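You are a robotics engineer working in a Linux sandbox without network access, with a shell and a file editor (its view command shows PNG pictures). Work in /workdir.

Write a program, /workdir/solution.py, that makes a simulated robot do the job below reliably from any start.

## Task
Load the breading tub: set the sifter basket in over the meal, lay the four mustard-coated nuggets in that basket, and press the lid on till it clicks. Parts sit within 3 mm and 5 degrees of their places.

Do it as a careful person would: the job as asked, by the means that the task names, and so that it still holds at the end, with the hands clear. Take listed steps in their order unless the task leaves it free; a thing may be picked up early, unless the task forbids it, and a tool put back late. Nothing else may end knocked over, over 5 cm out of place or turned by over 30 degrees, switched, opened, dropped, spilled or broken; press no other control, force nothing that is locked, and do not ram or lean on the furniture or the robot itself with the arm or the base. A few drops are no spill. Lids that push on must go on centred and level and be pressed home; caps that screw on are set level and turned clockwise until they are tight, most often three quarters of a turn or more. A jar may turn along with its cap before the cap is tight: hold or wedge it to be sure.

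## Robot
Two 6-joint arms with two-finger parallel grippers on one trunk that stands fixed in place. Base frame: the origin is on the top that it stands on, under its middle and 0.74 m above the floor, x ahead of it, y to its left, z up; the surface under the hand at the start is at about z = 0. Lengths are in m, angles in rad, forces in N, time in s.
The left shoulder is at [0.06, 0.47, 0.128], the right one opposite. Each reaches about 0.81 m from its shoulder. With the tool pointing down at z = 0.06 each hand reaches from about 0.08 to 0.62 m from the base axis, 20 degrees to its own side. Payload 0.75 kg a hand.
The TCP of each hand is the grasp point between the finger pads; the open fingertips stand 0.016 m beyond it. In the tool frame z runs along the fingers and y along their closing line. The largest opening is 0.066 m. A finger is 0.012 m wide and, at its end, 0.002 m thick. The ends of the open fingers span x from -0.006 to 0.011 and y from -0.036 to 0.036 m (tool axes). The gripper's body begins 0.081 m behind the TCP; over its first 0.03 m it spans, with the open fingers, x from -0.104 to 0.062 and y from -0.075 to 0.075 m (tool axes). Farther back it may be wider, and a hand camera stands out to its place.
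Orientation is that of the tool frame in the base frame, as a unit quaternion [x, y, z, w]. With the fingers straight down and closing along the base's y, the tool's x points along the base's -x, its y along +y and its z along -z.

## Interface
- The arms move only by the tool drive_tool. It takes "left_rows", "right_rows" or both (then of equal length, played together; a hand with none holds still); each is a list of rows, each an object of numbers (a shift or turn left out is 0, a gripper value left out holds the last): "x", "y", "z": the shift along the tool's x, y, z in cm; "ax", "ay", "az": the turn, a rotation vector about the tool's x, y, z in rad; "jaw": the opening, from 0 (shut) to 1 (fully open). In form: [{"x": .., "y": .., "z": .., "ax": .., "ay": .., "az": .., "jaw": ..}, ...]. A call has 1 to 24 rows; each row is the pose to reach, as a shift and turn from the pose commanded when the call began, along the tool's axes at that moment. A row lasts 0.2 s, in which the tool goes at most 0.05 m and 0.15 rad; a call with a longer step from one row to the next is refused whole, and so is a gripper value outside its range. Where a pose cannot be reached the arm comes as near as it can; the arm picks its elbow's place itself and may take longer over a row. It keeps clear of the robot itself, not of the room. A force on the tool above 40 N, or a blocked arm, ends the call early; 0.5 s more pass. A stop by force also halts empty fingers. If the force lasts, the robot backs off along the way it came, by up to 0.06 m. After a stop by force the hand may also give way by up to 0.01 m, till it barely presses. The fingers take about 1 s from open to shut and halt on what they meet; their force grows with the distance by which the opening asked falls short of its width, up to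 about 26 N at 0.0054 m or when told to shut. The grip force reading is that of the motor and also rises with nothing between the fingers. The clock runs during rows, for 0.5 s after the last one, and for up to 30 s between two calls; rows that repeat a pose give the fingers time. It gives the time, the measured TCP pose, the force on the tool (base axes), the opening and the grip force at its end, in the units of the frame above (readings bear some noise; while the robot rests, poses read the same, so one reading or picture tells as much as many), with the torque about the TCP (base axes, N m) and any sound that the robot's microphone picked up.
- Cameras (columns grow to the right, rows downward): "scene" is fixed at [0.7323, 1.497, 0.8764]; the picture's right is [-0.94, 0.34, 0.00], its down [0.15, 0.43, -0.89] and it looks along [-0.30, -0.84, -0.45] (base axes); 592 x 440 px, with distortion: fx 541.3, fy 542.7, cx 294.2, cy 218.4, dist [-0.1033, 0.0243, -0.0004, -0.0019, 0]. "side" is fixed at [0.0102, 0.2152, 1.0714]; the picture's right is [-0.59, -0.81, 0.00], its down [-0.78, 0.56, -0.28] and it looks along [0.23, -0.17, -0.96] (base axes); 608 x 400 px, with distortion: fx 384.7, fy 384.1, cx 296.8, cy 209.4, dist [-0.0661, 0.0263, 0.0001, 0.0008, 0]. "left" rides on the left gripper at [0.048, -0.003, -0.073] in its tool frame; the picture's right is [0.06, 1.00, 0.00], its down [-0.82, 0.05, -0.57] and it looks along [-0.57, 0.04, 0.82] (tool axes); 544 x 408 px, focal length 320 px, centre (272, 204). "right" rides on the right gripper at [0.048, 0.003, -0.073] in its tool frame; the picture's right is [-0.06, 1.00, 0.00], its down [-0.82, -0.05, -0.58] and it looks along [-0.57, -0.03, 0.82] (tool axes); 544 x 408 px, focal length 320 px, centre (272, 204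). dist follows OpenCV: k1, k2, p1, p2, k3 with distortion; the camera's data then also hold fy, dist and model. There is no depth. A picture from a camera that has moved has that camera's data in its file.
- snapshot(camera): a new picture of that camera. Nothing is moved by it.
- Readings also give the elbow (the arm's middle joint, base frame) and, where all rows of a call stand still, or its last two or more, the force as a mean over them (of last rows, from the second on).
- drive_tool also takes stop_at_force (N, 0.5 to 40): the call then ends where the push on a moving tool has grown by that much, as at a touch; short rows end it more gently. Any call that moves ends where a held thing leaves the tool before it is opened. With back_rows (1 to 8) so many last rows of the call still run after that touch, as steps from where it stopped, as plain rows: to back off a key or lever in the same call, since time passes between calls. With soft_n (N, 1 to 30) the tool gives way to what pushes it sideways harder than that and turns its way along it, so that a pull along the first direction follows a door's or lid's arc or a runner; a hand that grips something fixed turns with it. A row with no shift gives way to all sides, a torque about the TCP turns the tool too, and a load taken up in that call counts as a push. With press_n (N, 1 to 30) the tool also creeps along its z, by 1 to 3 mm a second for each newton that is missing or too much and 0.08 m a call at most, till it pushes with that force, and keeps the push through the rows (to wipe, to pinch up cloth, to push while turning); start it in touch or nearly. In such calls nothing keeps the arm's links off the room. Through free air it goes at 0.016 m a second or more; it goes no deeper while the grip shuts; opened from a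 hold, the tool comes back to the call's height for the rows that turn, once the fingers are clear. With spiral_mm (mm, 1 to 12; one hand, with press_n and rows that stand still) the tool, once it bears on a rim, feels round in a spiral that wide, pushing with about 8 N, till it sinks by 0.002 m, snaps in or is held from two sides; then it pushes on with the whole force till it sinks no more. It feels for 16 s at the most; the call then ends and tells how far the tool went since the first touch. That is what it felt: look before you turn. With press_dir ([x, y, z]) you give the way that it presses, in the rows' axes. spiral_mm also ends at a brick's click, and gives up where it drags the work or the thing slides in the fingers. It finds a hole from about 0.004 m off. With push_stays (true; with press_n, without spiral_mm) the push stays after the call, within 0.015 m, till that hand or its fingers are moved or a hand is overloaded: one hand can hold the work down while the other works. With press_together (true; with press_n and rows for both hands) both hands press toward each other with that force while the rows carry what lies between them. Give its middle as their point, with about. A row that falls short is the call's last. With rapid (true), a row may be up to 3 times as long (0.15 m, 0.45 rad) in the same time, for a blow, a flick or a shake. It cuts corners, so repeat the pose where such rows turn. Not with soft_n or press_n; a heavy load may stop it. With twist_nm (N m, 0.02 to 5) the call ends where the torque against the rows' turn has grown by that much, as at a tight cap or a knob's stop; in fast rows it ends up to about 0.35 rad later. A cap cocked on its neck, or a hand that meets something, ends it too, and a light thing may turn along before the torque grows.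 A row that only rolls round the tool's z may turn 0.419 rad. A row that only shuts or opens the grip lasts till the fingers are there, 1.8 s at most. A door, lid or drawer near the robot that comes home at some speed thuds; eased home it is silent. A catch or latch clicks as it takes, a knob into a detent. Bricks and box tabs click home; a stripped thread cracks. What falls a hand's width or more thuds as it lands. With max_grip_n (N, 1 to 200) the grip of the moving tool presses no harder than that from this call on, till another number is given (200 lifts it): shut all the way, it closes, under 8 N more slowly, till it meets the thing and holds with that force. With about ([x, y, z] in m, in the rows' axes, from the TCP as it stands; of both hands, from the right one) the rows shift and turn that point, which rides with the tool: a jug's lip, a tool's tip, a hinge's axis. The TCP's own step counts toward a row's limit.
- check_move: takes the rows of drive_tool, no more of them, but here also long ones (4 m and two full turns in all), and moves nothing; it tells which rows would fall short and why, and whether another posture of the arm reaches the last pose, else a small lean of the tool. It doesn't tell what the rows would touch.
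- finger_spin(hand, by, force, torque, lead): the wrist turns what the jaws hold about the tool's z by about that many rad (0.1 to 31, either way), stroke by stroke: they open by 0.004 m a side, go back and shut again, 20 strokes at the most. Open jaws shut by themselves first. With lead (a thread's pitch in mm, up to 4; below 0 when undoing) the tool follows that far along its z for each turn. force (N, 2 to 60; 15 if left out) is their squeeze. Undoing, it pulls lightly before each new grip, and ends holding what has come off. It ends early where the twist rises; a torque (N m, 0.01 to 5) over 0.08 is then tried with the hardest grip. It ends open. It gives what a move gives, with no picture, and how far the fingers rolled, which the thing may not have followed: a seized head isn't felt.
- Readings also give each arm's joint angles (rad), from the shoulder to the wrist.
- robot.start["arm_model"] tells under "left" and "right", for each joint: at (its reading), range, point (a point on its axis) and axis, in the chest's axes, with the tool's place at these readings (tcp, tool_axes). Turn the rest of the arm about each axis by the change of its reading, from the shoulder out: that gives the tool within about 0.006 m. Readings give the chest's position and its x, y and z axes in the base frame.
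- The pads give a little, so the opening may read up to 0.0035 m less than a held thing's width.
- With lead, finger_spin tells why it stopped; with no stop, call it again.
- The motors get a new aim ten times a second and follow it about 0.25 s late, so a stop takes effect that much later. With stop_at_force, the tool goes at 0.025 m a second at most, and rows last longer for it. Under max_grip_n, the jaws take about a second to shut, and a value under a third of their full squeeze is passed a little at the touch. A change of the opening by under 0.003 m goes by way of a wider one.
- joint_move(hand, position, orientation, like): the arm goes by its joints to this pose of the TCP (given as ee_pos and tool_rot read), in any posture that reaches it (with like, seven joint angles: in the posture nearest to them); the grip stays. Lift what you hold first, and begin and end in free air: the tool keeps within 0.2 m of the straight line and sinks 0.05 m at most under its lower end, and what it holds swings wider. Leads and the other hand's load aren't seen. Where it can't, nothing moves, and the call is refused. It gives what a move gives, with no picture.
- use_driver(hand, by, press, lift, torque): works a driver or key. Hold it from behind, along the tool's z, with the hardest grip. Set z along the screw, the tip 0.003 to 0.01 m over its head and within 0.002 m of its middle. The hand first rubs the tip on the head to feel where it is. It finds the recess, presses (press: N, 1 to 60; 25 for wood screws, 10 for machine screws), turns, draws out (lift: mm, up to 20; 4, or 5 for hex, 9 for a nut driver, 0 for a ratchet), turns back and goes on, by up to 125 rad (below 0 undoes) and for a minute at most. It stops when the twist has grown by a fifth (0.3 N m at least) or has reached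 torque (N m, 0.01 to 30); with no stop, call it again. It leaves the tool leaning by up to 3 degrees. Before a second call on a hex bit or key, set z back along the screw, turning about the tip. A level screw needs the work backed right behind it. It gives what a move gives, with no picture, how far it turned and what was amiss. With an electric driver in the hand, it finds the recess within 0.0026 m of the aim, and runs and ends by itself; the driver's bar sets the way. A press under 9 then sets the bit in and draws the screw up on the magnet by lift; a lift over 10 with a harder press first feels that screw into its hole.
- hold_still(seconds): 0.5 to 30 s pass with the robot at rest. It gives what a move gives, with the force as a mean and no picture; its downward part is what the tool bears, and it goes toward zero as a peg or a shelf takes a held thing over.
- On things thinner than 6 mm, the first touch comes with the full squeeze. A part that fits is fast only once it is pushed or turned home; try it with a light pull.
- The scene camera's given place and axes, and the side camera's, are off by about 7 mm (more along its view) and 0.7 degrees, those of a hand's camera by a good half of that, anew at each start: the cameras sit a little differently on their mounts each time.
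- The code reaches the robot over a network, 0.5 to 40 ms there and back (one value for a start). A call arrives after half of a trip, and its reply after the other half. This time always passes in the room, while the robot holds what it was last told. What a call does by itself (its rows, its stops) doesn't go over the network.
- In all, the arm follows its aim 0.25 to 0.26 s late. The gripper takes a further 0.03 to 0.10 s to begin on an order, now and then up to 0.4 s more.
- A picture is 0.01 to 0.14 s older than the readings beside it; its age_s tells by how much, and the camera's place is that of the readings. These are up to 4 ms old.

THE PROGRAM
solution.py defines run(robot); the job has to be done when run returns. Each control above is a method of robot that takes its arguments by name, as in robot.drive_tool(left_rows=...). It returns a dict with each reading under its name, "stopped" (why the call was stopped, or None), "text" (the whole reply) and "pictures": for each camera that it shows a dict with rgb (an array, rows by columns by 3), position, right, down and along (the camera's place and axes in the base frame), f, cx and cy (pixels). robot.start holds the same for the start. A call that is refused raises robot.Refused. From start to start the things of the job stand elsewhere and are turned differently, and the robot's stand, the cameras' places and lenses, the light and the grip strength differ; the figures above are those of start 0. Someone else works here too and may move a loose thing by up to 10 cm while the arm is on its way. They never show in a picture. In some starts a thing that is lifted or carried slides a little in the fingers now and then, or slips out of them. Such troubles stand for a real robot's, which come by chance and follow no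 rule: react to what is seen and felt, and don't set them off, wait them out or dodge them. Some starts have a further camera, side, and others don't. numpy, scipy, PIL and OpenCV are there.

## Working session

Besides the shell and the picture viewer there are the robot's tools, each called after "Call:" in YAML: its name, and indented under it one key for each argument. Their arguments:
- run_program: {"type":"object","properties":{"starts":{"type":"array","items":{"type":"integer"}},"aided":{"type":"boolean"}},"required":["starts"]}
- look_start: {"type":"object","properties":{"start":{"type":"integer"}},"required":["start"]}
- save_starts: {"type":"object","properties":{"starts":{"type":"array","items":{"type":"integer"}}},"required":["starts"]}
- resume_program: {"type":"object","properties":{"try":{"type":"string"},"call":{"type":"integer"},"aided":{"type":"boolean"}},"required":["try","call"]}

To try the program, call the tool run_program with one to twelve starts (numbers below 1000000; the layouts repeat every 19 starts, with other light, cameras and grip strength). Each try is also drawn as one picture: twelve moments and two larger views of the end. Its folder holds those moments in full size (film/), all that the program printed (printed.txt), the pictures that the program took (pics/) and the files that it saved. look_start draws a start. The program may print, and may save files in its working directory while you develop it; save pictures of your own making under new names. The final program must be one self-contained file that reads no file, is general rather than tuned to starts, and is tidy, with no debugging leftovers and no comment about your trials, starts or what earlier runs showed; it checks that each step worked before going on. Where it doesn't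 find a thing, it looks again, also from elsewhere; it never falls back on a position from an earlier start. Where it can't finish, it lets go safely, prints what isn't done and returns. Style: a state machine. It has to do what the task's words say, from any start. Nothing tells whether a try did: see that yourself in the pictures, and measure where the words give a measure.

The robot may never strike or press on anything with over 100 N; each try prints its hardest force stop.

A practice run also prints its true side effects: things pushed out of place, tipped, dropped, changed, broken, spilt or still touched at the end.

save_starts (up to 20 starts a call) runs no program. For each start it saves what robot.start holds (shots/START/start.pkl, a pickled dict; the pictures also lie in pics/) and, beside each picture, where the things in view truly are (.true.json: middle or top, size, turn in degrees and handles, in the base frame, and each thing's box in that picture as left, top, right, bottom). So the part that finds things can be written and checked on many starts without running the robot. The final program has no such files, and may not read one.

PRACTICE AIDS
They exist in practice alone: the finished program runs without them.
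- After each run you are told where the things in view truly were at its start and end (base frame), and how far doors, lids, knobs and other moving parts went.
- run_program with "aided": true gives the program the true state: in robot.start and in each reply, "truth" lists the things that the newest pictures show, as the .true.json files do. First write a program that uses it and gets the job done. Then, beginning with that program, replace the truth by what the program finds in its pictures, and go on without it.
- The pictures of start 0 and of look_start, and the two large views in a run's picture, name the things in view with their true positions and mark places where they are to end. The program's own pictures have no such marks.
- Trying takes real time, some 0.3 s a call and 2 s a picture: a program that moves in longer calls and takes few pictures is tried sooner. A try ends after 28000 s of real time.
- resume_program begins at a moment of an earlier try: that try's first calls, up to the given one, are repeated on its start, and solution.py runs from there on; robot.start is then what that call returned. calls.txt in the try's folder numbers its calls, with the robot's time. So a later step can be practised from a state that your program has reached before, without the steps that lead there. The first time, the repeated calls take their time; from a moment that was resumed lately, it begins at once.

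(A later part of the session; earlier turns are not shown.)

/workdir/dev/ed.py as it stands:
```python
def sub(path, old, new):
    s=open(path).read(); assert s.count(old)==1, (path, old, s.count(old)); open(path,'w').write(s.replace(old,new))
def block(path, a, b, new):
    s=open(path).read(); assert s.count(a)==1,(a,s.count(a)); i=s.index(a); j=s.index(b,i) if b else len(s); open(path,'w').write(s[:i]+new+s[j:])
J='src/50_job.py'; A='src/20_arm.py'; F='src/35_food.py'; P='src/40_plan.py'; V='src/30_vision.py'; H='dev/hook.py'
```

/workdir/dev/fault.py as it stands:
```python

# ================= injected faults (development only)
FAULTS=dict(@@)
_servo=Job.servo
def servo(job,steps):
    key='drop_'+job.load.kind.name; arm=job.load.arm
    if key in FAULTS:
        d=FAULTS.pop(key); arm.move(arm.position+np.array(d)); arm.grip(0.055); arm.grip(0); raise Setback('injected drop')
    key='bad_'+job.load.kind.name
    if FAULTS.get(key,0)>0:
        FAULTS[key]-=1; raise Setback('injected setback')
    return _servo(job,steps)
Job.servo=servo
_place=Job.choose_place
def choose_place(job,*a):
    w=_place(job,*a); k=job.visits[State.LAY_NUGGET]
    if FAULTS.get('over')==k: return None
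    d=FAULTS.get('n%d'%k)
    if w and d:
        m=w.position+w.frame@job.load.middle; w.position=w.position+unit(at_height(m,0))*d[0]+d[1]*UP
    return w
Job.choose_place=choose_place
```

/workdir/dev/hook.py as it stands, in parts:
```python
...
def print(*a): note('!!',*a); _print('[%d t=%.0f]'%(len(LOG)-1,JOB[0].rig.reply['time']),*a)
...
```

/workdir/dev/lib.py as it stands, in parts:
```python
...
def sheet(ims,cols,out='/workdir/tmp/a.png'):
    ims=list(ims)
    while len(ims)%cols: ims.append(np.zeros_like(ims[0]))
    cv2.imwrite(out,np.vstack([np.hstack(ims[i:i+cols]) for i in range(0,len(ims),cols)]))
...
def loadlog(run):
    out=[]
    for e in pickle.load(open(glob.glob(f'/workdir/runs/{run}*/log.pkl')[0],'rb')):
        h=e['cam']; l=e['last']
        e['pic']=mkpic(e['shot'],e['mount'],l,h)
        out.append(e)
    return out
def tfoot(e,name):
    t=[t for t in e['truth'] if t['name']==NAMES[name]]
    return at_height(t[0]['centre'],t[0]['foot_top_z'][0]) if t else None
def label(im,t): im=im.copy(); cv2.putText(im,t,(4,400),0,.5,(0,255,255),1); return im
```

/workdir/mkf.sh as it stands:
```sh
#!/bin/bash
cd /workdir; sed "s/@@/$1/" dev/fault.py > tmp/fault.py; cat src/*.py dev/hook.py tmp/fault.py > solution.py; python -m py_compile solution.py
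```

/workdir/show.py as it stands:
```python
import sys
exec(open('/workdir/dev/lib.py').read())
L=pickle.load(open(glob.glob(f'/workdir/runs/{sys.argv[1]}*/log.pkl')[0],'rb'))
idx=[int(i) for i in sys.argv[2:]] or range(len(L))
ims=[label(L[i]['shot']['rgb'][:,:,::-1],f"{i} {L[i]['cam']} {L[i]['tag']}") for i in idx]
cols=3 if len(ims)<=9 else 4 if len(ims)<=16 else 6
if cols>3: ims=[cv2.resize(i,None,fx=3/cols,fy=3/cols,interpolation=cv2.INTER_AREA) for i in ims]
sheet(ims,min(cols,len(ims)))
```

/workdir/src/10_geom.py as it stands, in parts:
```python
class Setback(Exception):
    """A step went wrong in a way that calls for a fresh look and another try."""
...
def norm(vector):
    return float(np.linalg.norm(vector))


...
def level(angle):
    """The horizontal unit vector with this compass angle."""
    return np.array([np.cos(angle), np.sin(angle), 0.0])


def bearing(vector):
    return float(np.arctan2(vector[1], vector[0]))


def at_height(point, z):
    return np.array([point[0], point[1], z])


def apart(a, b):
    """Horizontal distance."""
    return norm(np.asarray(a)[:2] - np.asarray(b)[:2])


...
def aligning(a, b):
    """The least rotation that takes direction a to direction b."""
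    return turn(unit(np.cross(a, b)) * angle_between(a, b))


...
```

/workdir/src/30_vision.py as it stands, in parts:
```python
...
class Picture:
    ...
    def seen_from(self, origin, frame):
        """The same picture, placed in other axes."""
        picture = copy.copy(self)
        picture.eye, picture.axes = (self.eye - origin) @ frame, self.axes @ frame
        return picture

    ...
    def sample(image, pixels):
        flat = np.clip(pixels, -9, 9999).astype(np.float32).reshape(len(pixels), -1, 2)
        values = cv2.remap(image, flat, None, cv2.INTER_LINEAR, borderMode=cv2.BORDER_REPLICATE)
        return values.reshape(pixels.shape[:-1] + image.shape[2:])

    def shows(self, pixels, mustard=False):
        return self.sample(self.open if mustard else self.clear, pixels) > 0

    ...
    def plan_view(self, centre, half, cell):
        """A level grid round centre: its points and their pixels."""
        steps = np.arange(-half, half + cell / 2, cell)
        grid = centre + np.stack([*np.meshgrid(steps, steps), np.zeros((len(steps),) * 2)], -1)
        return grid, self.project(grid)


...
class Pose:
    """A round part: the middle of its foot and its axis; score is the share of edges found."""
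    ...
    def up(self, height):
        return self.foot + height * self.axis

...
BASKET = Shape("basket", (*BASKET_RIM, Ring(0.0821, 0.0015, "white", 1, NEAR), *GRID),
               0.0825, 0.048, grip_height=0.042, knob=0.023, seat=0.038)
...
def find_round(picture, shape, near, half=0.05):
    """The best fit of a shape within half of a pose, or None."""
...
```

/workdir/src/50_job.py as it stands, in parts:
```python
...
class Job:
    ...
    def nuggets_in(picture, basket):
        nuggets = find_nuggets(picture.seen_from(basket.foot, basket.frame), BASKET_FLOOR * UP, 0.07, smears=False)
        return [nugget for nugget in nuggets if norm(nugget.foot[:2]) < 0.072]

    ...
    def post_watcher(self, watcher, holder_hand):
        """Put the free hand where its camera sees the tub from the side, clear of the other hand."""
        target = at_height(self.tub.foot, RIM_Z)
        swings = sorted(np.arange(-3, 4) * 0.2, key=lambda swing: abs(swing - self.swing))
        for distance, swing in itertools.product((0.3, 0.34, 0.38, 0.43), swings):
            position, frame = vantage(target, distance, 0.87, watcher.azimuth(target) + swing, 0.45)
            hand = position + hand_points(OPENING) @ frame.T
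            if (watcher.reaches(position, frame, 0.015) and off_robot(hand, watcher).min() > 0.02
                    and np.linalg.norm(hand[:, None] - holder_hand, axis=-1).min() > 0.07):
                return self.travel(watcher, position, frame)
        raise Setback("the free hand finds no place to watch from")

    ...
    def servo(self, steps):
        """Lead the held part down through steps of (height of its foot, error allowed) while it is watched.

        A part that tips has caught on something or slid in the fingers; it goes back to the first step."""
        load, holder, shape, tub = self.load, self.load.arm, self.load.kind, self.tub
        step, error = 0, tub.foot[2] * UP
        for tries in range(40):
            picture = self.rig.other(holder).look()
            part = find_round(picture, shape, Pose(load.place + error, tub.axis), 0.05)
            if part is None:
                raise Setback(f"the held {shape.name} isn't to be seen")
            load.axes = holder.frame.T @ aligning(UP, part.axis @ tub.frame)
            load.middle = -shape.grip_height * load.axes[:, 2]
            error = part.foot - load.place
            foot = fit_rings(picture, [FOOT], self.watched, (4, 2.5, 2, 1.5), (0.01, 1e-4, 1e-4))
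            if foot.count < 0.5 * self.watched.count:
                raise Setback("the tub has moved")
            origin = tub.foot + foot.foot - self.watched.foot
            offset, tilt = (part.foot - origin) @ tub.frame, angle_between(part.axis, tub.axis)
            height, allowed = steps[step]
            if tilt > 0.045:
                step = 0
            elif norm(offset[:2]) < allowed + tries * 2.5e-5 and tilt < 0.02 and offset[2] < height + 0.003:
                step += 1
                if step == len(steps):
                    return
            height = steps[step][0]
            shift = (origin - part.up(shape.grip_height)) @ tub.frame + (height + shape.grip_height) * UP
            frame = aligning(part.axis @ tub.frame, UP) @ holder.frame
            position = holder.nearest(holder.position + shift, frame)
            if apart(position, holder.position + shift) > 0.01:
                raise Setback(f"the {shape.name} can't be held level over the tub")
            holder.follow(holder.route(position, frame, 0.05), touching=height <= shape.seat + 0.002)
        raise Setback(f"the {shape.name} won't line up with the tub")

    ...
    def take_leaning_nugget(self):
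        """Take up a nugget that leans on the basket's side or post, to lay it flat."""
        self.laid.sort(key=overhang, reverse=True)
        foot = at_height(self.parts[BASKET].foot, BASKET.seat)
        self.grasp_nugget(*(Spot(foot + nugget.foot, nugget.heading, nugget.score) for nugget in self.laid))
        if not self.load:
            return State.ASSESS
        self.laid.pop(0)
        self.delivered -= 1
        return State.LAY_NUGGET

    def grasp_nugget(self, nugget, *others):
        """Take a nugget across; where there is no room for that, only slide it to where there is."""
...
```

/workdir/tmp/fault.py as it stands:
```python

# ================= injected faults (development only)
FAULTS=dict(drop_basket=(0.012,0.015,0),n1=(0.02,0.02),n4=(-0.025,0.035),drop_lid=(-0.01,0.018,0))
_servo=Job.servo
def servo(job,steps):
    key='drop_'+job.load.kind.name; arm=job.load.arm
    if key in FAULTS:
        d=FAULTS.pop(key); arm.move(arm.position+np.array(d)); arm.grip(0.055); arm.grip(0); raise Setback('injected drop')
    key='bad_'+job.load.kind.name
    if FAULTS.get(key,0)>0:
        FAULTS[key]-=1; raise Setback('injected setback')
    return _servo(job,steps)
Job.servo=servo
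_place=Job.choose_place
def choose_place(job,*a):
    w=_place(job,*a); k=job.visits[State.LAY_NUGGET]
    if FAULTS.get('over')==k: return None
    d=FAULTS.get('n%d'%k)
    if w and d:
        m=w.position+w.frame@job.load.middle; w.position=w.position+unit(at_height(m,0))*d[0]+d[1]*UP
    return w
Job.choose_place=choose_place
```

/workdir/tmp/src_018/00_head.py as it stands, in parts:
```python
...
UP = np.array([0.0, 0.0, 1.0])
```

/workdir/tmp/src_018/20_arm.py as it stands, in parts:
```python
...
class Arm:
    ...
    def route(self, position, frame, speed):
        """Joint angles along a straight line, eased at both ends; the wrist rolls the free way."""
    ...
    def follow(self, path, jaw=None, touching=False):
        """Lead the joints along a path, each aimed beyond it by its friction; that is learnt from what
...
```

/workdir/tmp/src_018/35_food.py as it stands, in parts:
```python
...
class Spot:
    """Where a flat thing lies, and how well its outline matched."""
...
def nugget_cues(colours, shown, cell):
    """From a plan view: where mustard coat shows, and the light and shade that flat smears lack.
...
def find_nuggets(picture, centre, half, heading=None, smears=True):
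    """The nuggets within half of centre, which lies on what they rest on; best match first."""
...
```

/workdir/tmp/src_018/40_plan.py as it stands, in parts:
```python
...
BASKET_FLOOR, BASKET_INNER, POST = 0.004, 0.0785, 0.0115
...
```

View /workdir/tmp/a.png

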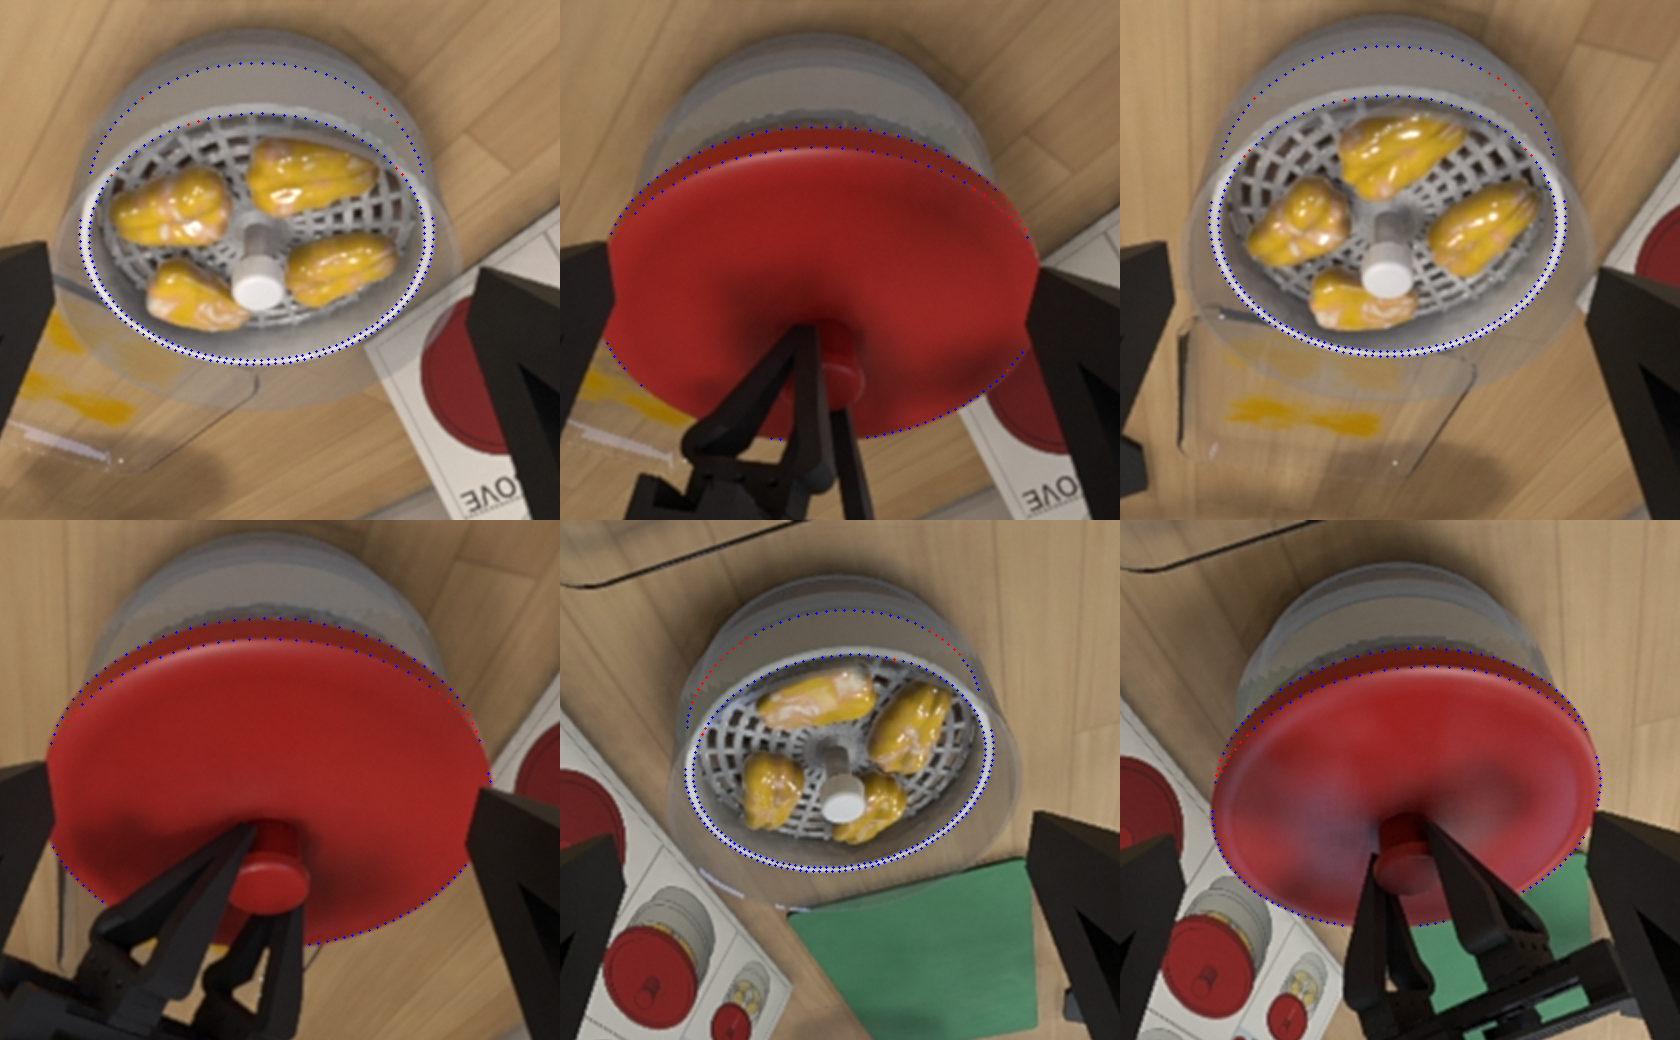

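```bash
cd /workdir; python - <<'E'
exec(open('dev/ed.py').read())
sub(J,'itertools.product((0.3, 0.34, 0.38, 0.43), swings)','itertools.product((0.34, 0.38, 0.3, 0.43), swings)')
sub(J,'        step, error = 0, tub.foot[2] * UP\n','        step, stuck, touching, error = 0, 0, False, tub.foot[2] * UP\n')
block(J,'            height, allowed = steps[step]\n','        raise Setback(f"the {shape.name} won\'t line up','''            down, centred = offset[2] < steps[step][0] + 0.003, norm(offset[:2]) < steps[step][1] + tries * 2.5e-5
            stuck = stuck + 1 if touching and not down else 0
            if stuck > 3:
                raise Setback(f"the {shape.name} doesn't go down to its seat")
            if tilt > 0.045:
                step = 0
            elif down and centred and (touching or tilt < 0.02):
                step += 1
                if step == len(steps):
                    return
            levelling = np.eye(3) if touching and step else aligning(part.axis @ tub.frame, UP)
            touching = step == len(steps) - 1
            shift = (origin - part.up(shape.grip_height)) @ tub.frame + (steps[step][0] + shape.grip_height) * UP
            holder.follow(holder.route(holder.position + shift, levelling @ holder.frame, 0.05), touching=touching)
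''')
E
sed -n '/def servo/,/def let_go/p' src/50_job.py; python show.py 019_start58 48 51 53 57 65 67 70 74 82
```

```text
    def servo(self, steps):
        """Lead the held part down through steps of (height of its foot, error allowed) while it is watched.

        A part that tips has caught on something or slid in the fingers; it goes back to the first step."""
        load, holder, shape, tub = self.load, self.load.arm, self.load.kind, self.tub
        step, stuck, touching, error = 0, 0, False, tub.foot[2] * UP
        for tries in range(40):
            picture = self.rig.other(holder).look()
            part = find_round(picture, shape, Pose(load.place + error, tub.axis), 0.05)
            if part is None:
                raise Setback(f"the held {shape.name} isn't to be seen")
            load.axes = holder.frame.T @ aligning(UP, part.axis @ tub.frame)
            load.middle = -shape.grip_height * load.axes[:, 2]
            error = part.foot - load.place
            foot = fit_rings(picture, [FOOT], self.watched, (4, 2.5, 2, 1.5), (0.01, 1e-4, 1e-4))
            if foot.count < 0.5 * self.watched.count:
                raise Setback("the tub has moved")
            origin = tub.foot + foot.foot - self.watched.foot
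            offset, tilt = (part.foot - origin) @ tub.frame, angle_between(part.axis, tub.axis)
            down, centred = offset[2] < steps[step][0] + 0.003, norm(offset[:2]) < steps[step][1] + tries * 2.5e-5
            stuck = stuck + 1 if touching and not down else 0
            if stuck > 3:
                raise Setback(f"the {shape.name} doesn't go down to its seat")
            if tilt > 0.045:
                step = 0
            elif down and centred and (touching or tilt < 0.02):
                step += 1
                if step == len(steps):
                    return
            levelling = np.eye(3) if touching and step else aligning(part.axis @ tub.frame, UP)
            touching = step == len(steps) - 1
            shift = (origin - part.up(shape.grip_height)) @ tub.frame + (steps[step][0] + shape.grip_height) * UP
            holder.follow(holder.route(holder.position + shift, levelling @ holder.frame, 0.05), touching=touching)
        raise Setback(f"the {shape.name} won't line up with the tub")

    def let_go(self, opening):
```

View /workdir/tmp/a.png

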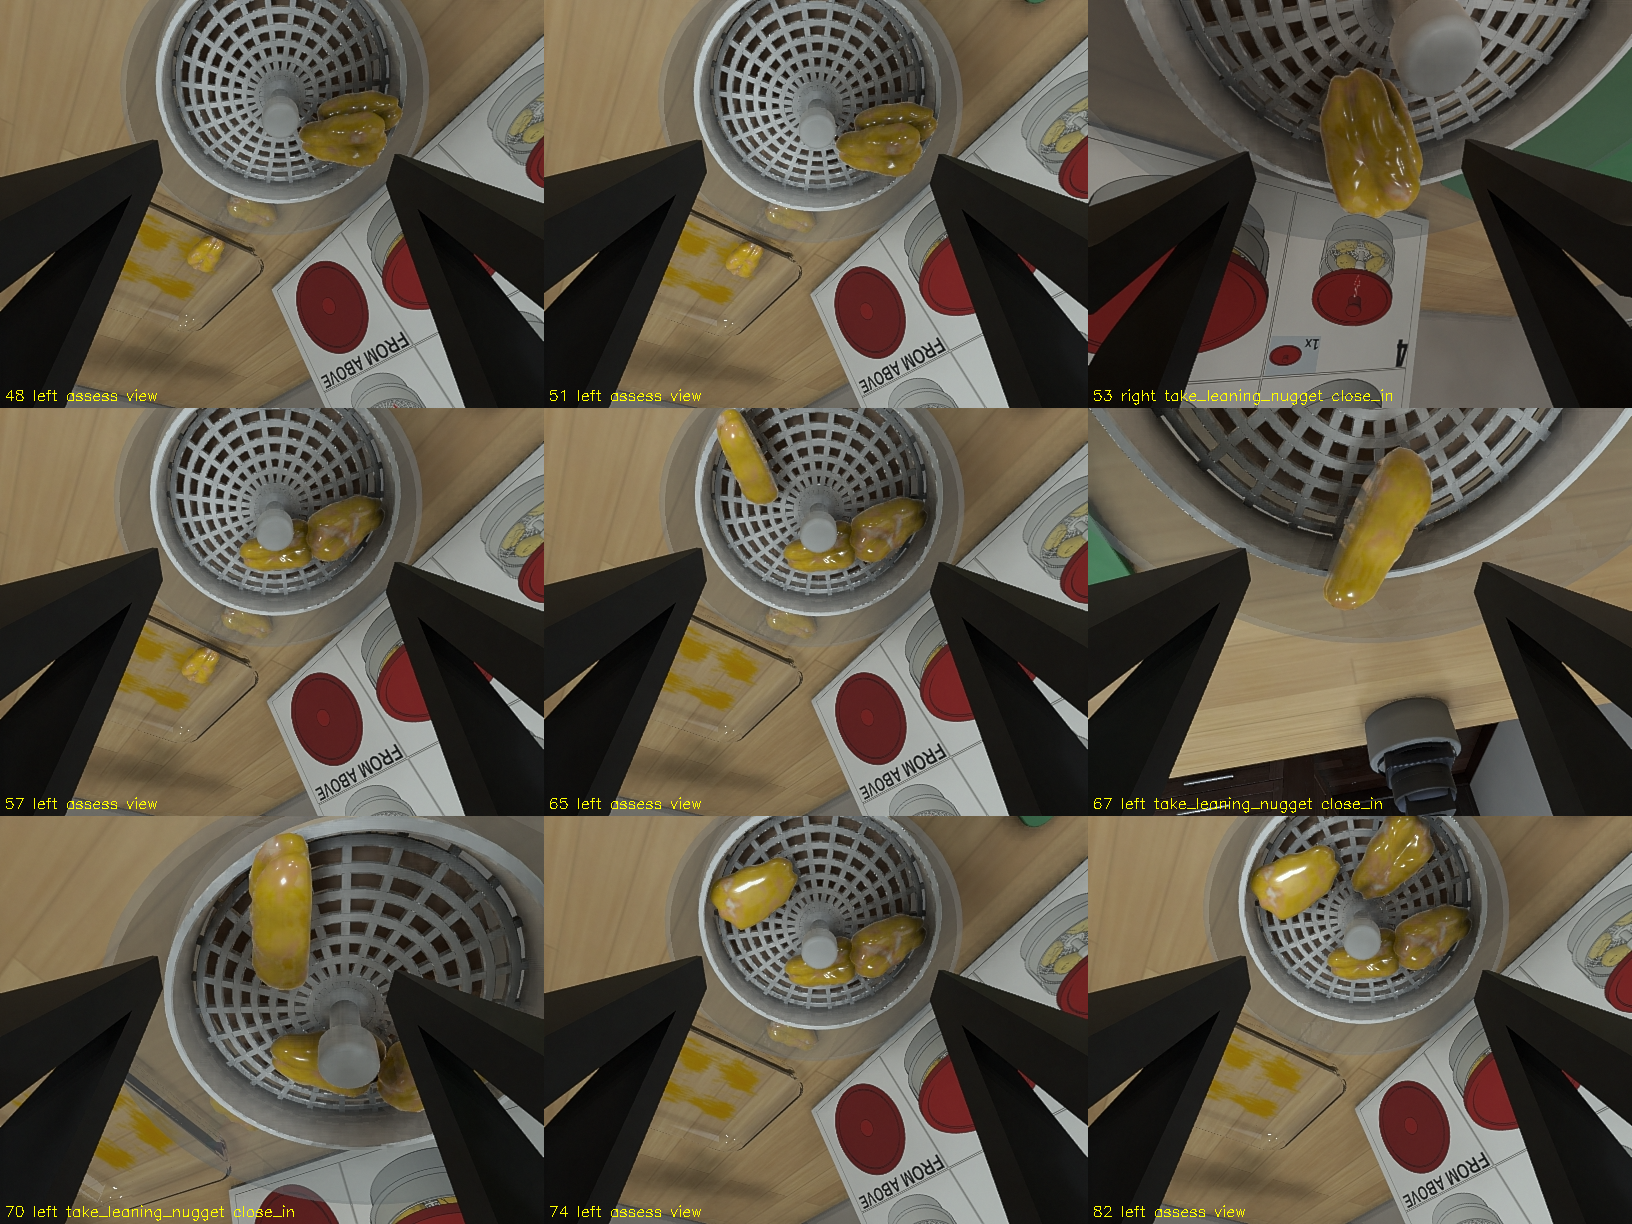

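```bash
cd /workdir; grep -E "tub \[|^[A-Z]" runs/019_start58/trace.txt | cut -c1-170 | sed -n 10,24p; python - <<'E'
exec(open('/workdir/dev/lib.py').read())
L=loadlog('019_start58'); ims=[]
for i,e in enumerate(L[:48]):
    if i>28 and 'assess' in e['tag']:
        p=e['pic']; b=find_round(p,BASKET,Pose(tfoot(e,'basket')),0.05); own=p.seen_from(b.foot,b.frame)
        print(i,[(n.foot*1e3,n.score) for n in find_nuggets(own,BASKET_FLOOR*UP,0.09,smears=False)],[(np.array(t['centre'])*1e3-tfoot(e,'basket')*1e3,t['tilt']) for t in e['truth'] if 'nugget' in t['name'] and t['centre'][2]>.04])
        g,px=own.plan_view(np.array([0,0,.0145]),.11,.001); col=p.sample(cv2.GaussianBlur(p.rgb,(0,0),.7).astype(np.float32),px); coat,_=nugget_cues(col,p.shows(px,True),.001)
        ims+=[label(p.rgb[:,68:476,::-1],str(i)),cv2.resize(np.uint8(np.dstack([coat]*3)*255),(408,408))]
sheet(ims,4)
E
```

```text
   [8] tub [369.1  35.6   0. ] 0.00 ['basket'] [0. 0. 0.] tilt 17.4 true [ 0.  0. 18.] 17 laid []
TAKE_BASKET t=71 cpu 11
SET_BASKET t=94 cpu 18
   [12] watch_tub tub [352.4  12.6  -2.1] tilt 0.9 s0.68 n153
ASSESS t=130 cpu 22
   [23] tub [355.7  21.8  -0.1] 0.92 ['basket'] [-0.2  0.8 -0.7] tilt 0.4 true [ 0.  0. 38.] 0 laid []
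TAKE_NUGGET t=136 cpu 23
LAY_NUGGET t=171 cpu 30
ASSESS t=206 cpu 36
   [32] tub [356.1  20.5  -0.1] 0.93 ['basket'] [-0.2  0.8 -0.8] tilt 0.5 true [ 0.  0. 38.] 0 laid []
TAKE_NUGGET t=214 cpu 37
TAKE_NUGGET t=251 cpu 43
RECOVER t=266 cpu 48
ASSESS t=274 cpu 48
   [40] tub [356.6  20.3  -0.1] 0.87 ['basket'] [-0.2  0.8 -0.7] tilt 0.4 true [ 0.  0. 38.] 0 laid []
32 [(array([71., 22.,  4.]), np.float32(1.1294491))] [(array([57., 22., 32.]), 53)]
40 [(array([71., 21.,  4.]), np.float32(1.119081))] [(array([57., 22., 32.]), 53)]
```

View /workdir/tmp/a.png

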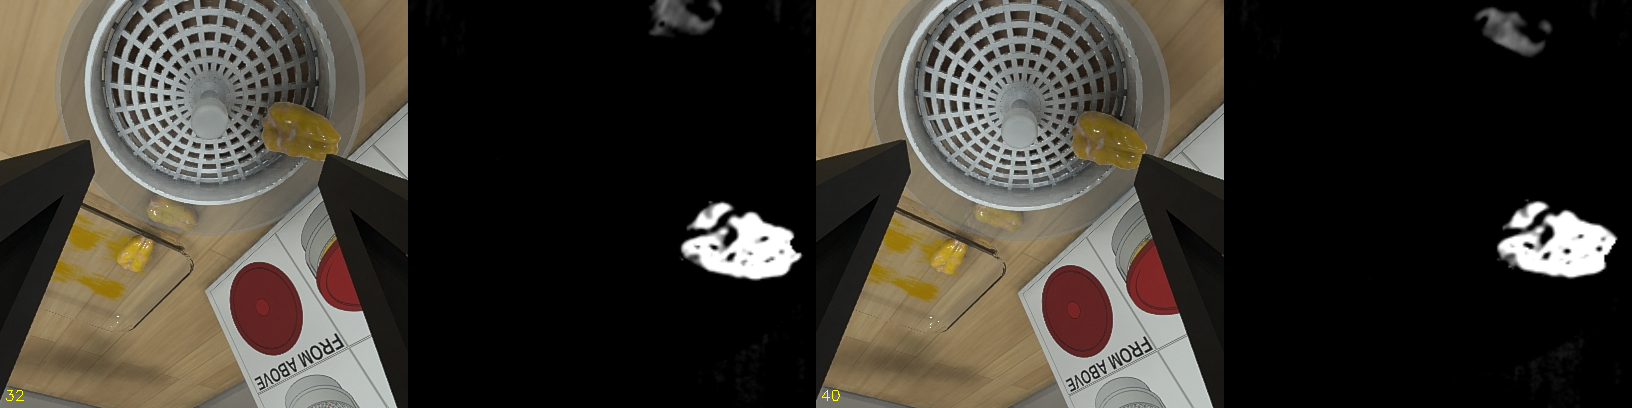

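```bash
cd /workdir; python - <<'E'
exec(open('dev/ed.py').read())
sub(J,'''        nuggets = find_nuggets(picture.seen_from(basket.foot, basket.frame), BASKET_FLOOR * UP, 0.07, smears=False)
        return [nugget for nugget in nuggets if norm(nugget.foot[:2]) < 0.072]''','''        own = picture.seen_from(basket.foot, basket.frame)
        nuggets = find_nuggets(own, BASKET_FLOOR * UP, 0.085, smears=False)
        return [nugget for nugget in nuggets if norm(nugget.foot[:2]) < 0.085]''')
sub(J,'''        foot = at_height(self.parts[BASKET].foot, BASKET.seat)
        self.grasp_nugget(*(Spot(foot + nugget.foot, nugget.heading, nugget.score) for nugget in self.laid))
''','''        foot = at_height(self.parts[BASKET].foot, BASKET.seat)
        nuggets = [Spot(foot + nugget.foot, nugget.heading, nugget.score) for nugget in self.laid]
        beyond = max(apart(nuggets[0].foot, foot) - 0.058, 0.0)   # it stands higher, so it looks farther out
        nuggets[0].foot += 0.005 * UP - beyond * level(bearing(self.laid[0].foot))
        self.grasp_nugget(*nuggets)
''')
E
./mkf.sh "bad_basket=3,over=2,n1=(0.02,0.02),n5=(-0.035,0.04),drop_lid=(0.0,0.05,0)"
```

```text
(no output)
```

Call:
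run_program:
  starts: [58,60,68]
  aided: true

```text
start 58: the simulator could not run this start; take another

start 60: the simulator could not run this start; take another

start 68: the simulator could not run this start; take another
```

```bash
cd /workdir; ls runs | tail -6; ls runs/020* 2>/dev/null | head -20; df -h /workdir /tmp | cat; free -m; du -sh runs tmp; python -c "
import runpy; d=runpy.run_path('solution.py'); print(d['FAULTS'])"; rm -f trace.txt; ps aux --sort=-%mem | head -5
```

```text
018_start68
018_start70
018_start71
018_start73
019_start58
019_start63
Filesystem      Size  Used Avail Use% Mounted on
/dev/vda        252G  5.4G   76G   7% /
/dev/vda        252G  5.4G   76G   7% /
               total        used        free      shared  buff/cache   available
Mem:            3987         348        3444          13         420        3638
Swap:              0           0           0
2.8G	runs
1.2G	tmp
{'bad_basket': 3, 'over': 2, 'n1': (0.02, 0.02), 'n5': (-0.035, 0.04), 'drop_lid': (0.0, 0.05, 0)}
USER       PID %CPU %MEM    VSZ   RSS TTY      STAT START   TIME COMMAND
root         1  0.6  0.3  68112 13420 ?        S<Ll Dec21   2:06 /process_api --firecracker-init --addr 0.0.0.0:2024 --max-ws-buffer-size 32768 --block-local-connections --log-vsock-port 5002 --control-vsock-port 5001 --listen-vsock-port 2024 --tcp-readiness-only --auth-required
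agent      445  0.0  0.1   6140  5124 ?        Ss   Dec21   0:01 bash /dev/fd/3
agent     6696  0.0  0.1   7112  4188 ?        R    00:51   0:00 ps aux --sort=-%mem
```

Call:
run_program:
  starts: [77,79]
  aided: true

```text
start 77: the program ran to its end; ended at 737 s after 492 calls; force stops 0; side effects: none; picture: runs/021_start77/film.png
truly, at the start (base frame, m): breading tub middle [0.355, 0.015, 0.046], turned -85.0 degrees; sifter basket middle [0.237, 0.257, 0.032], turned 127.0 degrees; mustard-coated catfish nugget middle [0.224, -0.235, 0.011], turned 118.0 degrees; mustard-coated catfish nugget middle [0.491, -0.277, 0.011], turned 32.0 degrees; mustard-coated catfish nugget middle [0.394, -0.196, 0.016], turned 2.0 degrees; mustard-coated catfish nugget middle [0.401, -0.121, 0.011], turned -92.0 degrees; breading tub lid middle [0.321, 0.539, 0.027], turned 15.0 degrees; green drying board middle [0.358, 0.365, 0.004], turned -94.0 degrees; square glass dish middle [0.355, -0.255, 0.014], turned -90.0 degrees; breading tub leaflet middle [0.601, -0.01, 0.133], turned -89.0 degrees
truly, at the end (base frame, m): breading tub middle [0.355, 0.013, 0.046], turned -85.0 degrees; sifter basket middle [0.356, 0.013, 0.062], turned 112.0 degrees; mustard-coated catfish nugget middle [0.311, -0.006, 0.059], turned -101.0 degrees; mustard-coated catfish nugget middle [0.367, -0.043, 0.053], turned 123.0 degrees; mustard-coated catfish nugget middle [0.303, 0.041, 0.05], turned 165.0 degrees; mustard-coated catfish nugget middle [0.349, 0.058, 0.053], turned -155.0 degrees; breading tub lid middle [0.355, 0.013, 0.104], turned -62.0 degrees; green drying board middle [0.358, 0.365, 0.004], turned -94.0 degrees; square glass dish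 middle [0.357, -0.254, 0.014], turned -91.0 degrees
[7 t=52] SET_BASKET: injected setback
[8 t=69] SET_BASKET: injected setback
[9 t=87] SET_BASKET: injected setback
[52 t=393] LAY_NUGGET: the left hand was stopped in row 5 (left hand): the held thing left the tool; the commanded pose is now the measured one
[80 t=629] SET_LID: injected drop
[88 t=685] SET_LID: the watching hand doesn't see the tub where it was
pictures 97 cpu 122

start 79: the program ran to its end; ended at 1397 s after 920 calls; force stops 0; side effects: none; picture: runs/021_start79/film.png
truly, at the start (base frame, m): breading tub middle [0.386, -0.116, 0.046], turned 73.0 degrees; sifter basket middle [0.363, 0.121, 0.032], turned 164.0 degrees; mustard-coated catfish nugget middle [0.29, -0.283, 0.016], turned 58.0 degrees; mustard-coated catfish nugget middle [0.294, -0.361, 0.016], turned 0.0 degrees; mustard-coated catfish nugget middle [0.383, -0.486, 0.011], turned 7.0 degrees; mustard-coated catfish nugget middle [0.475, -0.284, 0.011], turned 172.0 degrees; breading tub lid middle [0.312, 0.417, 0.026], turned 141.0 degrees; square glass dish middle [0.355, -0.355, 0.014], turned -90.0 degrees; green drying board middle [0.359, 0.241, 0.004], turned -91.0 degrees; breading tub leaflet middle [0.615, -0.095, 0.133], turned -90.0 degrees
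truly, at the end (base frame, m): breading tub middle [0.382, -0.116, 0.046], turned 73.0 degrees; sifter basket middle [0.382, -0.116, 0.062], turned 104.0 degrees; mustard-coated catfish nugget middle [0.383, -0.072, 0.053], turned 151.0 degrees; mustard-coated catfish nugget middle [0.397, -0.169, 0.05], turned 120.0 degrees; mustard-coated catfish nugget middle [0.331, -0.122, 0.053], turned 152.0 degrees; mustard-coated catfish nugget middle [0.403, -0.098, 0.062], turned 33.0 degrees; breading tub lid middle [0.382, -0.116, 0.104], turned 6.0 degrees; square glass dish middle [0.351, -0.356, 0.014], turned -89.0 degrees; green drying board middle [0.359, 0.241, 0.004], turned -91.0 degrees; breading tub leaflet middle [0.615, -0.095, 0.133], turned -90.0 degrees
[7 t=51] SET_BASKET: injected setback
[9 t=66] SET_BASKET: the watching hand doesn't see the tub where it was
[10 t=81] SET_BASKET: injected setback
[16 t=162] SET_BASKET: injected setback
[56 t=411] TAKE_NUGGET: the nugget isn't where it was
[61 t=455] TAKE_NUGGET: the right hand was stopped in row 5 (right hand): the held thing left the tool; the commanded pose is now the measured one
[66 t=498] TAKE_NUGGET: the fingers met something on their way round the nugget
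[71 t=544] TAKE_NUGGET: the fingers met something on their way round the nugget
[76 t=592] TAKE_NUGGET: the right hand was stopped in row 5 (right hand): the held thing left the tool; the commanded pose is now the measured one
[81 t=635] TAKE_NUGGET: the fingers met something on their way round the nugget
[86 t=686] LAY_NUGGET: the right hand was stopped in row 5 (right hand): the held thing left the tool; the commanded pose is now the measured one
[91 t=731] TAKE_NUGGET: the fingers met something on their way round the nugget
[96 t=766] TAKE_NUGGET: the fingers met something on their way round the nugget
[118 t=931] LAY_NUGGET: the basket isn't where it was
[167 t=1208] SET_LID: injected drop
[175 t=1280] SET_LID: the watching hand doesn't see the tub where it was
pictures 190 cpu 215
```

```bash
cd /workdir; grep -vE "press \[|seen \[|look_past|place \[|follow|RECOVER|ASSESS|heard None" runs/021_start79/trace.txt | cut -c1-165 | awk '/\[4[89]\]/{f=1} /\[11[0-9]\]/{exit} f' | grep -v "tub \["
```

```text
   [48] close_in ['[141.  -20.8] -92 s1.20']
   [48] lower right short 0.0 miss [0.2 0.5 0.2] [0.3 1.2 2.1]
   [48] grip right 33.6 9.6
LAY_NUGGET t=367 cpu 52
   [50] lay_nugget basket [ 383.5 -109.    37.4] tilt 1.8 s0.69 n153
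   [51] lower right short 0.0 miss [ 0.6 -0.5 -0.5] [1.1 2.  1.9]
TAKE_NUGGET t=395 cpu 58
   [53] nuggets_outside ['[ 304. -359.] 90 s1.41', '[ 485.5 -284. ] -105 s1.35']
   [53] dish [ 366.5 -355. ] 0 s0.49
   [54] nuggets_outside ['[ 301. -359.] 85 s1.47']
   [54] refit [ 363.5 -353.5] 0 s0.72
   [54] grasp right [ 302.7 -357.2   28.3] head 85 lean [-7.7 -9.1] open 42 clear 7.9 cost 3.4
   [55] close_in ['[ 300. -357.] 85 s1.28']
   [56] close_in []
!! TAKE_NUGGET: the nugget isn't where it was
TAKE_NUGGET t=422 cpu 64
   [58] nuggets_outside ['[ 485.5 -282.5] -105 s1.33', '[ 319. -410.] 90 s1.19']
   [58] dish [ 368. -355.] 0 s0.51
   [59] nuggets_outside ['[ 481.5 -281.5] -100 s1.82']
   [59] refit [ 360.5 -355. ] 1 s0.38
   [59] grasp right [ 481.7 -279.7   25.6] head 170 lean [-10.8  -5.1] open 66 clear 3.5 cost 15.1
   [60] close_in ['[ 482.5 -282.5] -95 s1.08']
   [61] close_in ['[ 479.5 -282.5] -95 s1.02']
   [61] lower right short 0.0 miss [-2.   0.5  0.7] [2.1 1.4 2.3]
   [61] grip right 54.5 3.0
   [61] slide [ 0.  22.9  0. ]
!! TAKE_NUGGET: the right hand was stopped in row 5 (right hand): the held thing left the tool; the commanded pose is now the measured one
TAKE_NUGGET t=471 cpu 70
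   [63] nuggets_outside ['[ 482.5 -275. ] -105 s1.30', '[ 319. -410.] 90 s1.26', '[343. -98.] 60 s1.14']
   [63] dish [ 365. -355.] 2 s0.49
   [64] nuggets_outside ['[ 478.5 -272. ] -100 s1.69']
   [64] refit [ 359.  -353.5] 1 s0.48
   [64] grasp right [ 480.1 -265.3   24. ] head -123 lean [-5.8  3.7] open 56 clear -1.6 cost 18.4
   [65] close_in ['[ 479.5 -273. ] -100 s1.09']
   [66] close_in ['[ 476.5 -272. ] -100 s1.00']
   [66] lower right short 13.9 miss [ 0.4 -1.4 13.9] [ 1.2 -0.9 15.5]
!! TAKE_NUGGET: the fingers met something on their way round the nugget
TAKE_NUGGET t=517 cpu 76
   [68] nuggets_outside ['[ 482.5 -273.5] -105 s1.30', '[ 319. -410.] 90 s1.25']
   [68] dish [ 366.5 -355. ] 0 s0.51
   [69] nuggets_outside ['[ 479.5 -271.5] -100 s1.70']
   [69] refit [ 360.5 -355. ] 1 s0.44
   [69] grasp right [ 481.1 -264.8   24. ] head -123 lean [-5.8  3.7] open 56 clear -0.4 cost 21.8
   [70] close_in ['[ 479.5 -273.5] -100 s1.10']
   [71] close_in ['[ 476.5 -272.5] -100 s1.00']
   [71] lower right short 13.8 miss [ 0.6 -2.1 13.8] [-1.4 -1.4 10.7]
!! TAKE_NUGGET: the fingers met something on their way round the nugget
TAKE_NUGGET t=562 cpu 82
   [73] nuggets_outside ['[ 482.5 -273.5] -105 s1.35', '[ 319. -410.] 90 s1.24']
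   [73] dish [ 368. -355.] 0 s0.49
   [74] nuggets_outside ['[ 478.5 -271.5] -100 s1.70']
   [74] refit [ 360.5 -355. ] 1 s0.38
   [74] grasp right [ 478.7 -269.7   25.6] head 170 lean [-10.8  -5.1] open 66 clear 0.7 cost 26.6
   [75] close_in ['[ 480.5 -272.5] -100 s1.08']
   [76] close_in ['[ 476.5 -272.5] -97 s1.02']
   [76] lower right short 0.0 miss [-1.3  0.3 -1.1] [0.1 1.3 2.2]
   [76] grip right 54.8 2.9
   [76] slide [ 4.  22.5  0. ]
!! TAKE_NUGGET: the right hand was stopped in row 5 (right hand): the held thing left the tool; the commanded pose is now the measured one
TAKE_NUGGET t=608 cpu 88
   [78] nuggets_outside ['[ 482.5 -267.5] -105 s1.35', '[ 319. -410.] 90 s1.25', '[343.  -99.5] 45 s1.16']
   [78] dish [ 366.5 -353.5] 0 s0.46
   [79] nuggets_outside ['[ 479.5 -264.5] -100 s1.78']
   [79] refit [ 359.  -353.5] 0 s0.44
   [79] grasp right [ 482.3 -257.6   23.1] head -100 lean [-6.8  1.2] open 42 clear -3.8 cost 22.9
   [80] close_in ['[ 480.5 -264.5] -105 s1.06']
   [81] close_in ['[ 477.5 -264.5] -105 s0.97']
   [81] lower right short 15.7 miss [ 2.1 -0.6 15.7] [ 1.5 -0.7 12.5]
!! TAKE_NUGGET: the fingers met something on their way round the nugget
TAKE_NUGGET t=653 cpu 94
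   [83] nuggets_outside ['[ 484. -266.] -105 s1.34', '[ 319. -410.] 90 s1.26']
   [83] dish [ 366.5 -355. ] 0 s0.54
   [84] nuggets_outside ['[ 480. -264.] -100 s1.85']
   [84] refit [ 360.5 -353.5] 1 s0.43
   [84] grasp right [ 481.7 -257.3   24.6] head -123 lean [-5.8  3.7] open 66 clear 2.2 cost 23.1
   [85] close_in ['[ 480. -266.] -105 s1.08']
   [86] close_in ['[ 477. -266.] -102 s1.00']
   [86] lower right short 0.0 miss [1.  0.4 0.7] [1.1 0.8 2.5]
   [86] grip right 38.4 9.2
LAY_NUGGET t=684 cpu 99
!! LAY_NUGGET: the right hand was stopped in row 5 (right hand): the held thing left the tool; the commanded pose is now the measured one
TAKE_NUGGET t=704 cpu 100
   [88] nuggets_outside ['[ 484.  -252.5] -105 s1.48', '[ 317.5 -411.5] 90 s1.22']
   [88] dish [ 365. -355.] 0 s0.52
   [89] nuggets_outside ['[ 480.  -249.5] -100 s1.90']
   [89] refit [ 357.5 -352. ] 0 s0.38
   [89] grasp right [ 483.4 -239.6   24.2] head 80 lean [-5.1 10.8] open 42 clear 4.0 cost 12.8
   [90] close_in ['[ 481.  -251.5] -95 s0.92']
   [91] close_in ['[ 478.  -250.5] -98 s1.05']
   [91] lower right short 15.8 miss [ 3.3 -6.  15.8] [ 0.1 -2.2 16.7]
!! TAKE_NUGGET: the fingers met something on their way round the nugget
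TAKE_NUGGET t=744 cpu 106
   [93] nuggets_outside ['[ 484. -251.] -105 s1.47', '[ 319. -410.] 90 s1.24']
   [93] dish [ 366.5 -355. ] 2 s0.51
   [94] nuggets_outside ['[ 480. -249.] -100 s1.89']
   [94] refit [ 360.5 -355. ] 3 s0.28
   [94] grasp right [ 482.7 -236.2   23.5] head 103 lean [-6.7 -1.5] open 48 clear 0.1 cost 14.8
   [95] close_in ['[ 481. -250.] -100 s1.00']
   [96] close_in ['[ 478. -250.] -97 s1.05']
   [96] lower right short 15.3 miss [ 2.5  1.7 15.3] [ 3.8  1.9 13.9]
!! TAKE_NUGGET: the fingers met something on their way round the nugget
TAKE_NUGGET t=780 cpu 112
   [98] nuggets_outside ['[ 484. -254.] -105 s1.34', '[ 316. -413.] 90 s1.20', '[344.5 -99.5] 45 s1.16']
   [98] dish [ 362.  -356.5] 2 s0.49
   [99] nuggets_outside ['[ 480. -249.] -100 s1.75']
   [99] refit [ 356.  -353.5] 1 s0.45
   [99] grasp right [ 481.  -245.3   21.6] head 57 lean [5.3 8.2] open 66 clear 5.6 cost 16.1
   [100] close_in ['[ 480. -250.] -100 s1.01']
   [101] close_in ['[ 476. -250.] -103 s1.09']
   [101] lower right short 0.0 miss [-0.4  0.3  0.1] [-3.7 -2.1  1.5]
   [101] grip right 32.2 10.2
LAY_NUGGET t=810 cpu 117
   [103] lay_nugget basket [ 385.1 -109.6   38.1] tilt 2.1 s0.83 n196
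   [104] lower right short 0.0 miss [0.2 1.1 1.5] [0.9 1.3 1.9]
TAKE_NUGGET t=835 cpu 121
   [106] nuggets_outside ['[ 316.  -411.5] 90 s1.22', '[344.5 -99.5] 45 s1.17']
   [106] dish [ 362.  -356.5] 2 s0.56
   [107] nuggets_outside ['[ 312.  -414.5] 95 s1.34']
   [107] refit [ 357.5 -356.5] 2 s0.69
   [107] grasp right [ 312.  -414.8   25.5] head 95 lean [-0.  0.] open 66 clear 8.7 cost 0.4
   [108] close_in ['[ 311.  -413.5] 95 s1.23']
   [109] close_in ['[ 308.  -413.5] 95 s1.20']
   [109] lower right short 0.0 miss [0.3 0.4 1.8] [1.5 0.3 3.1]
   [109] grip right 33.7 9.9
LAY_NUGGET t=864 cpu 126
```

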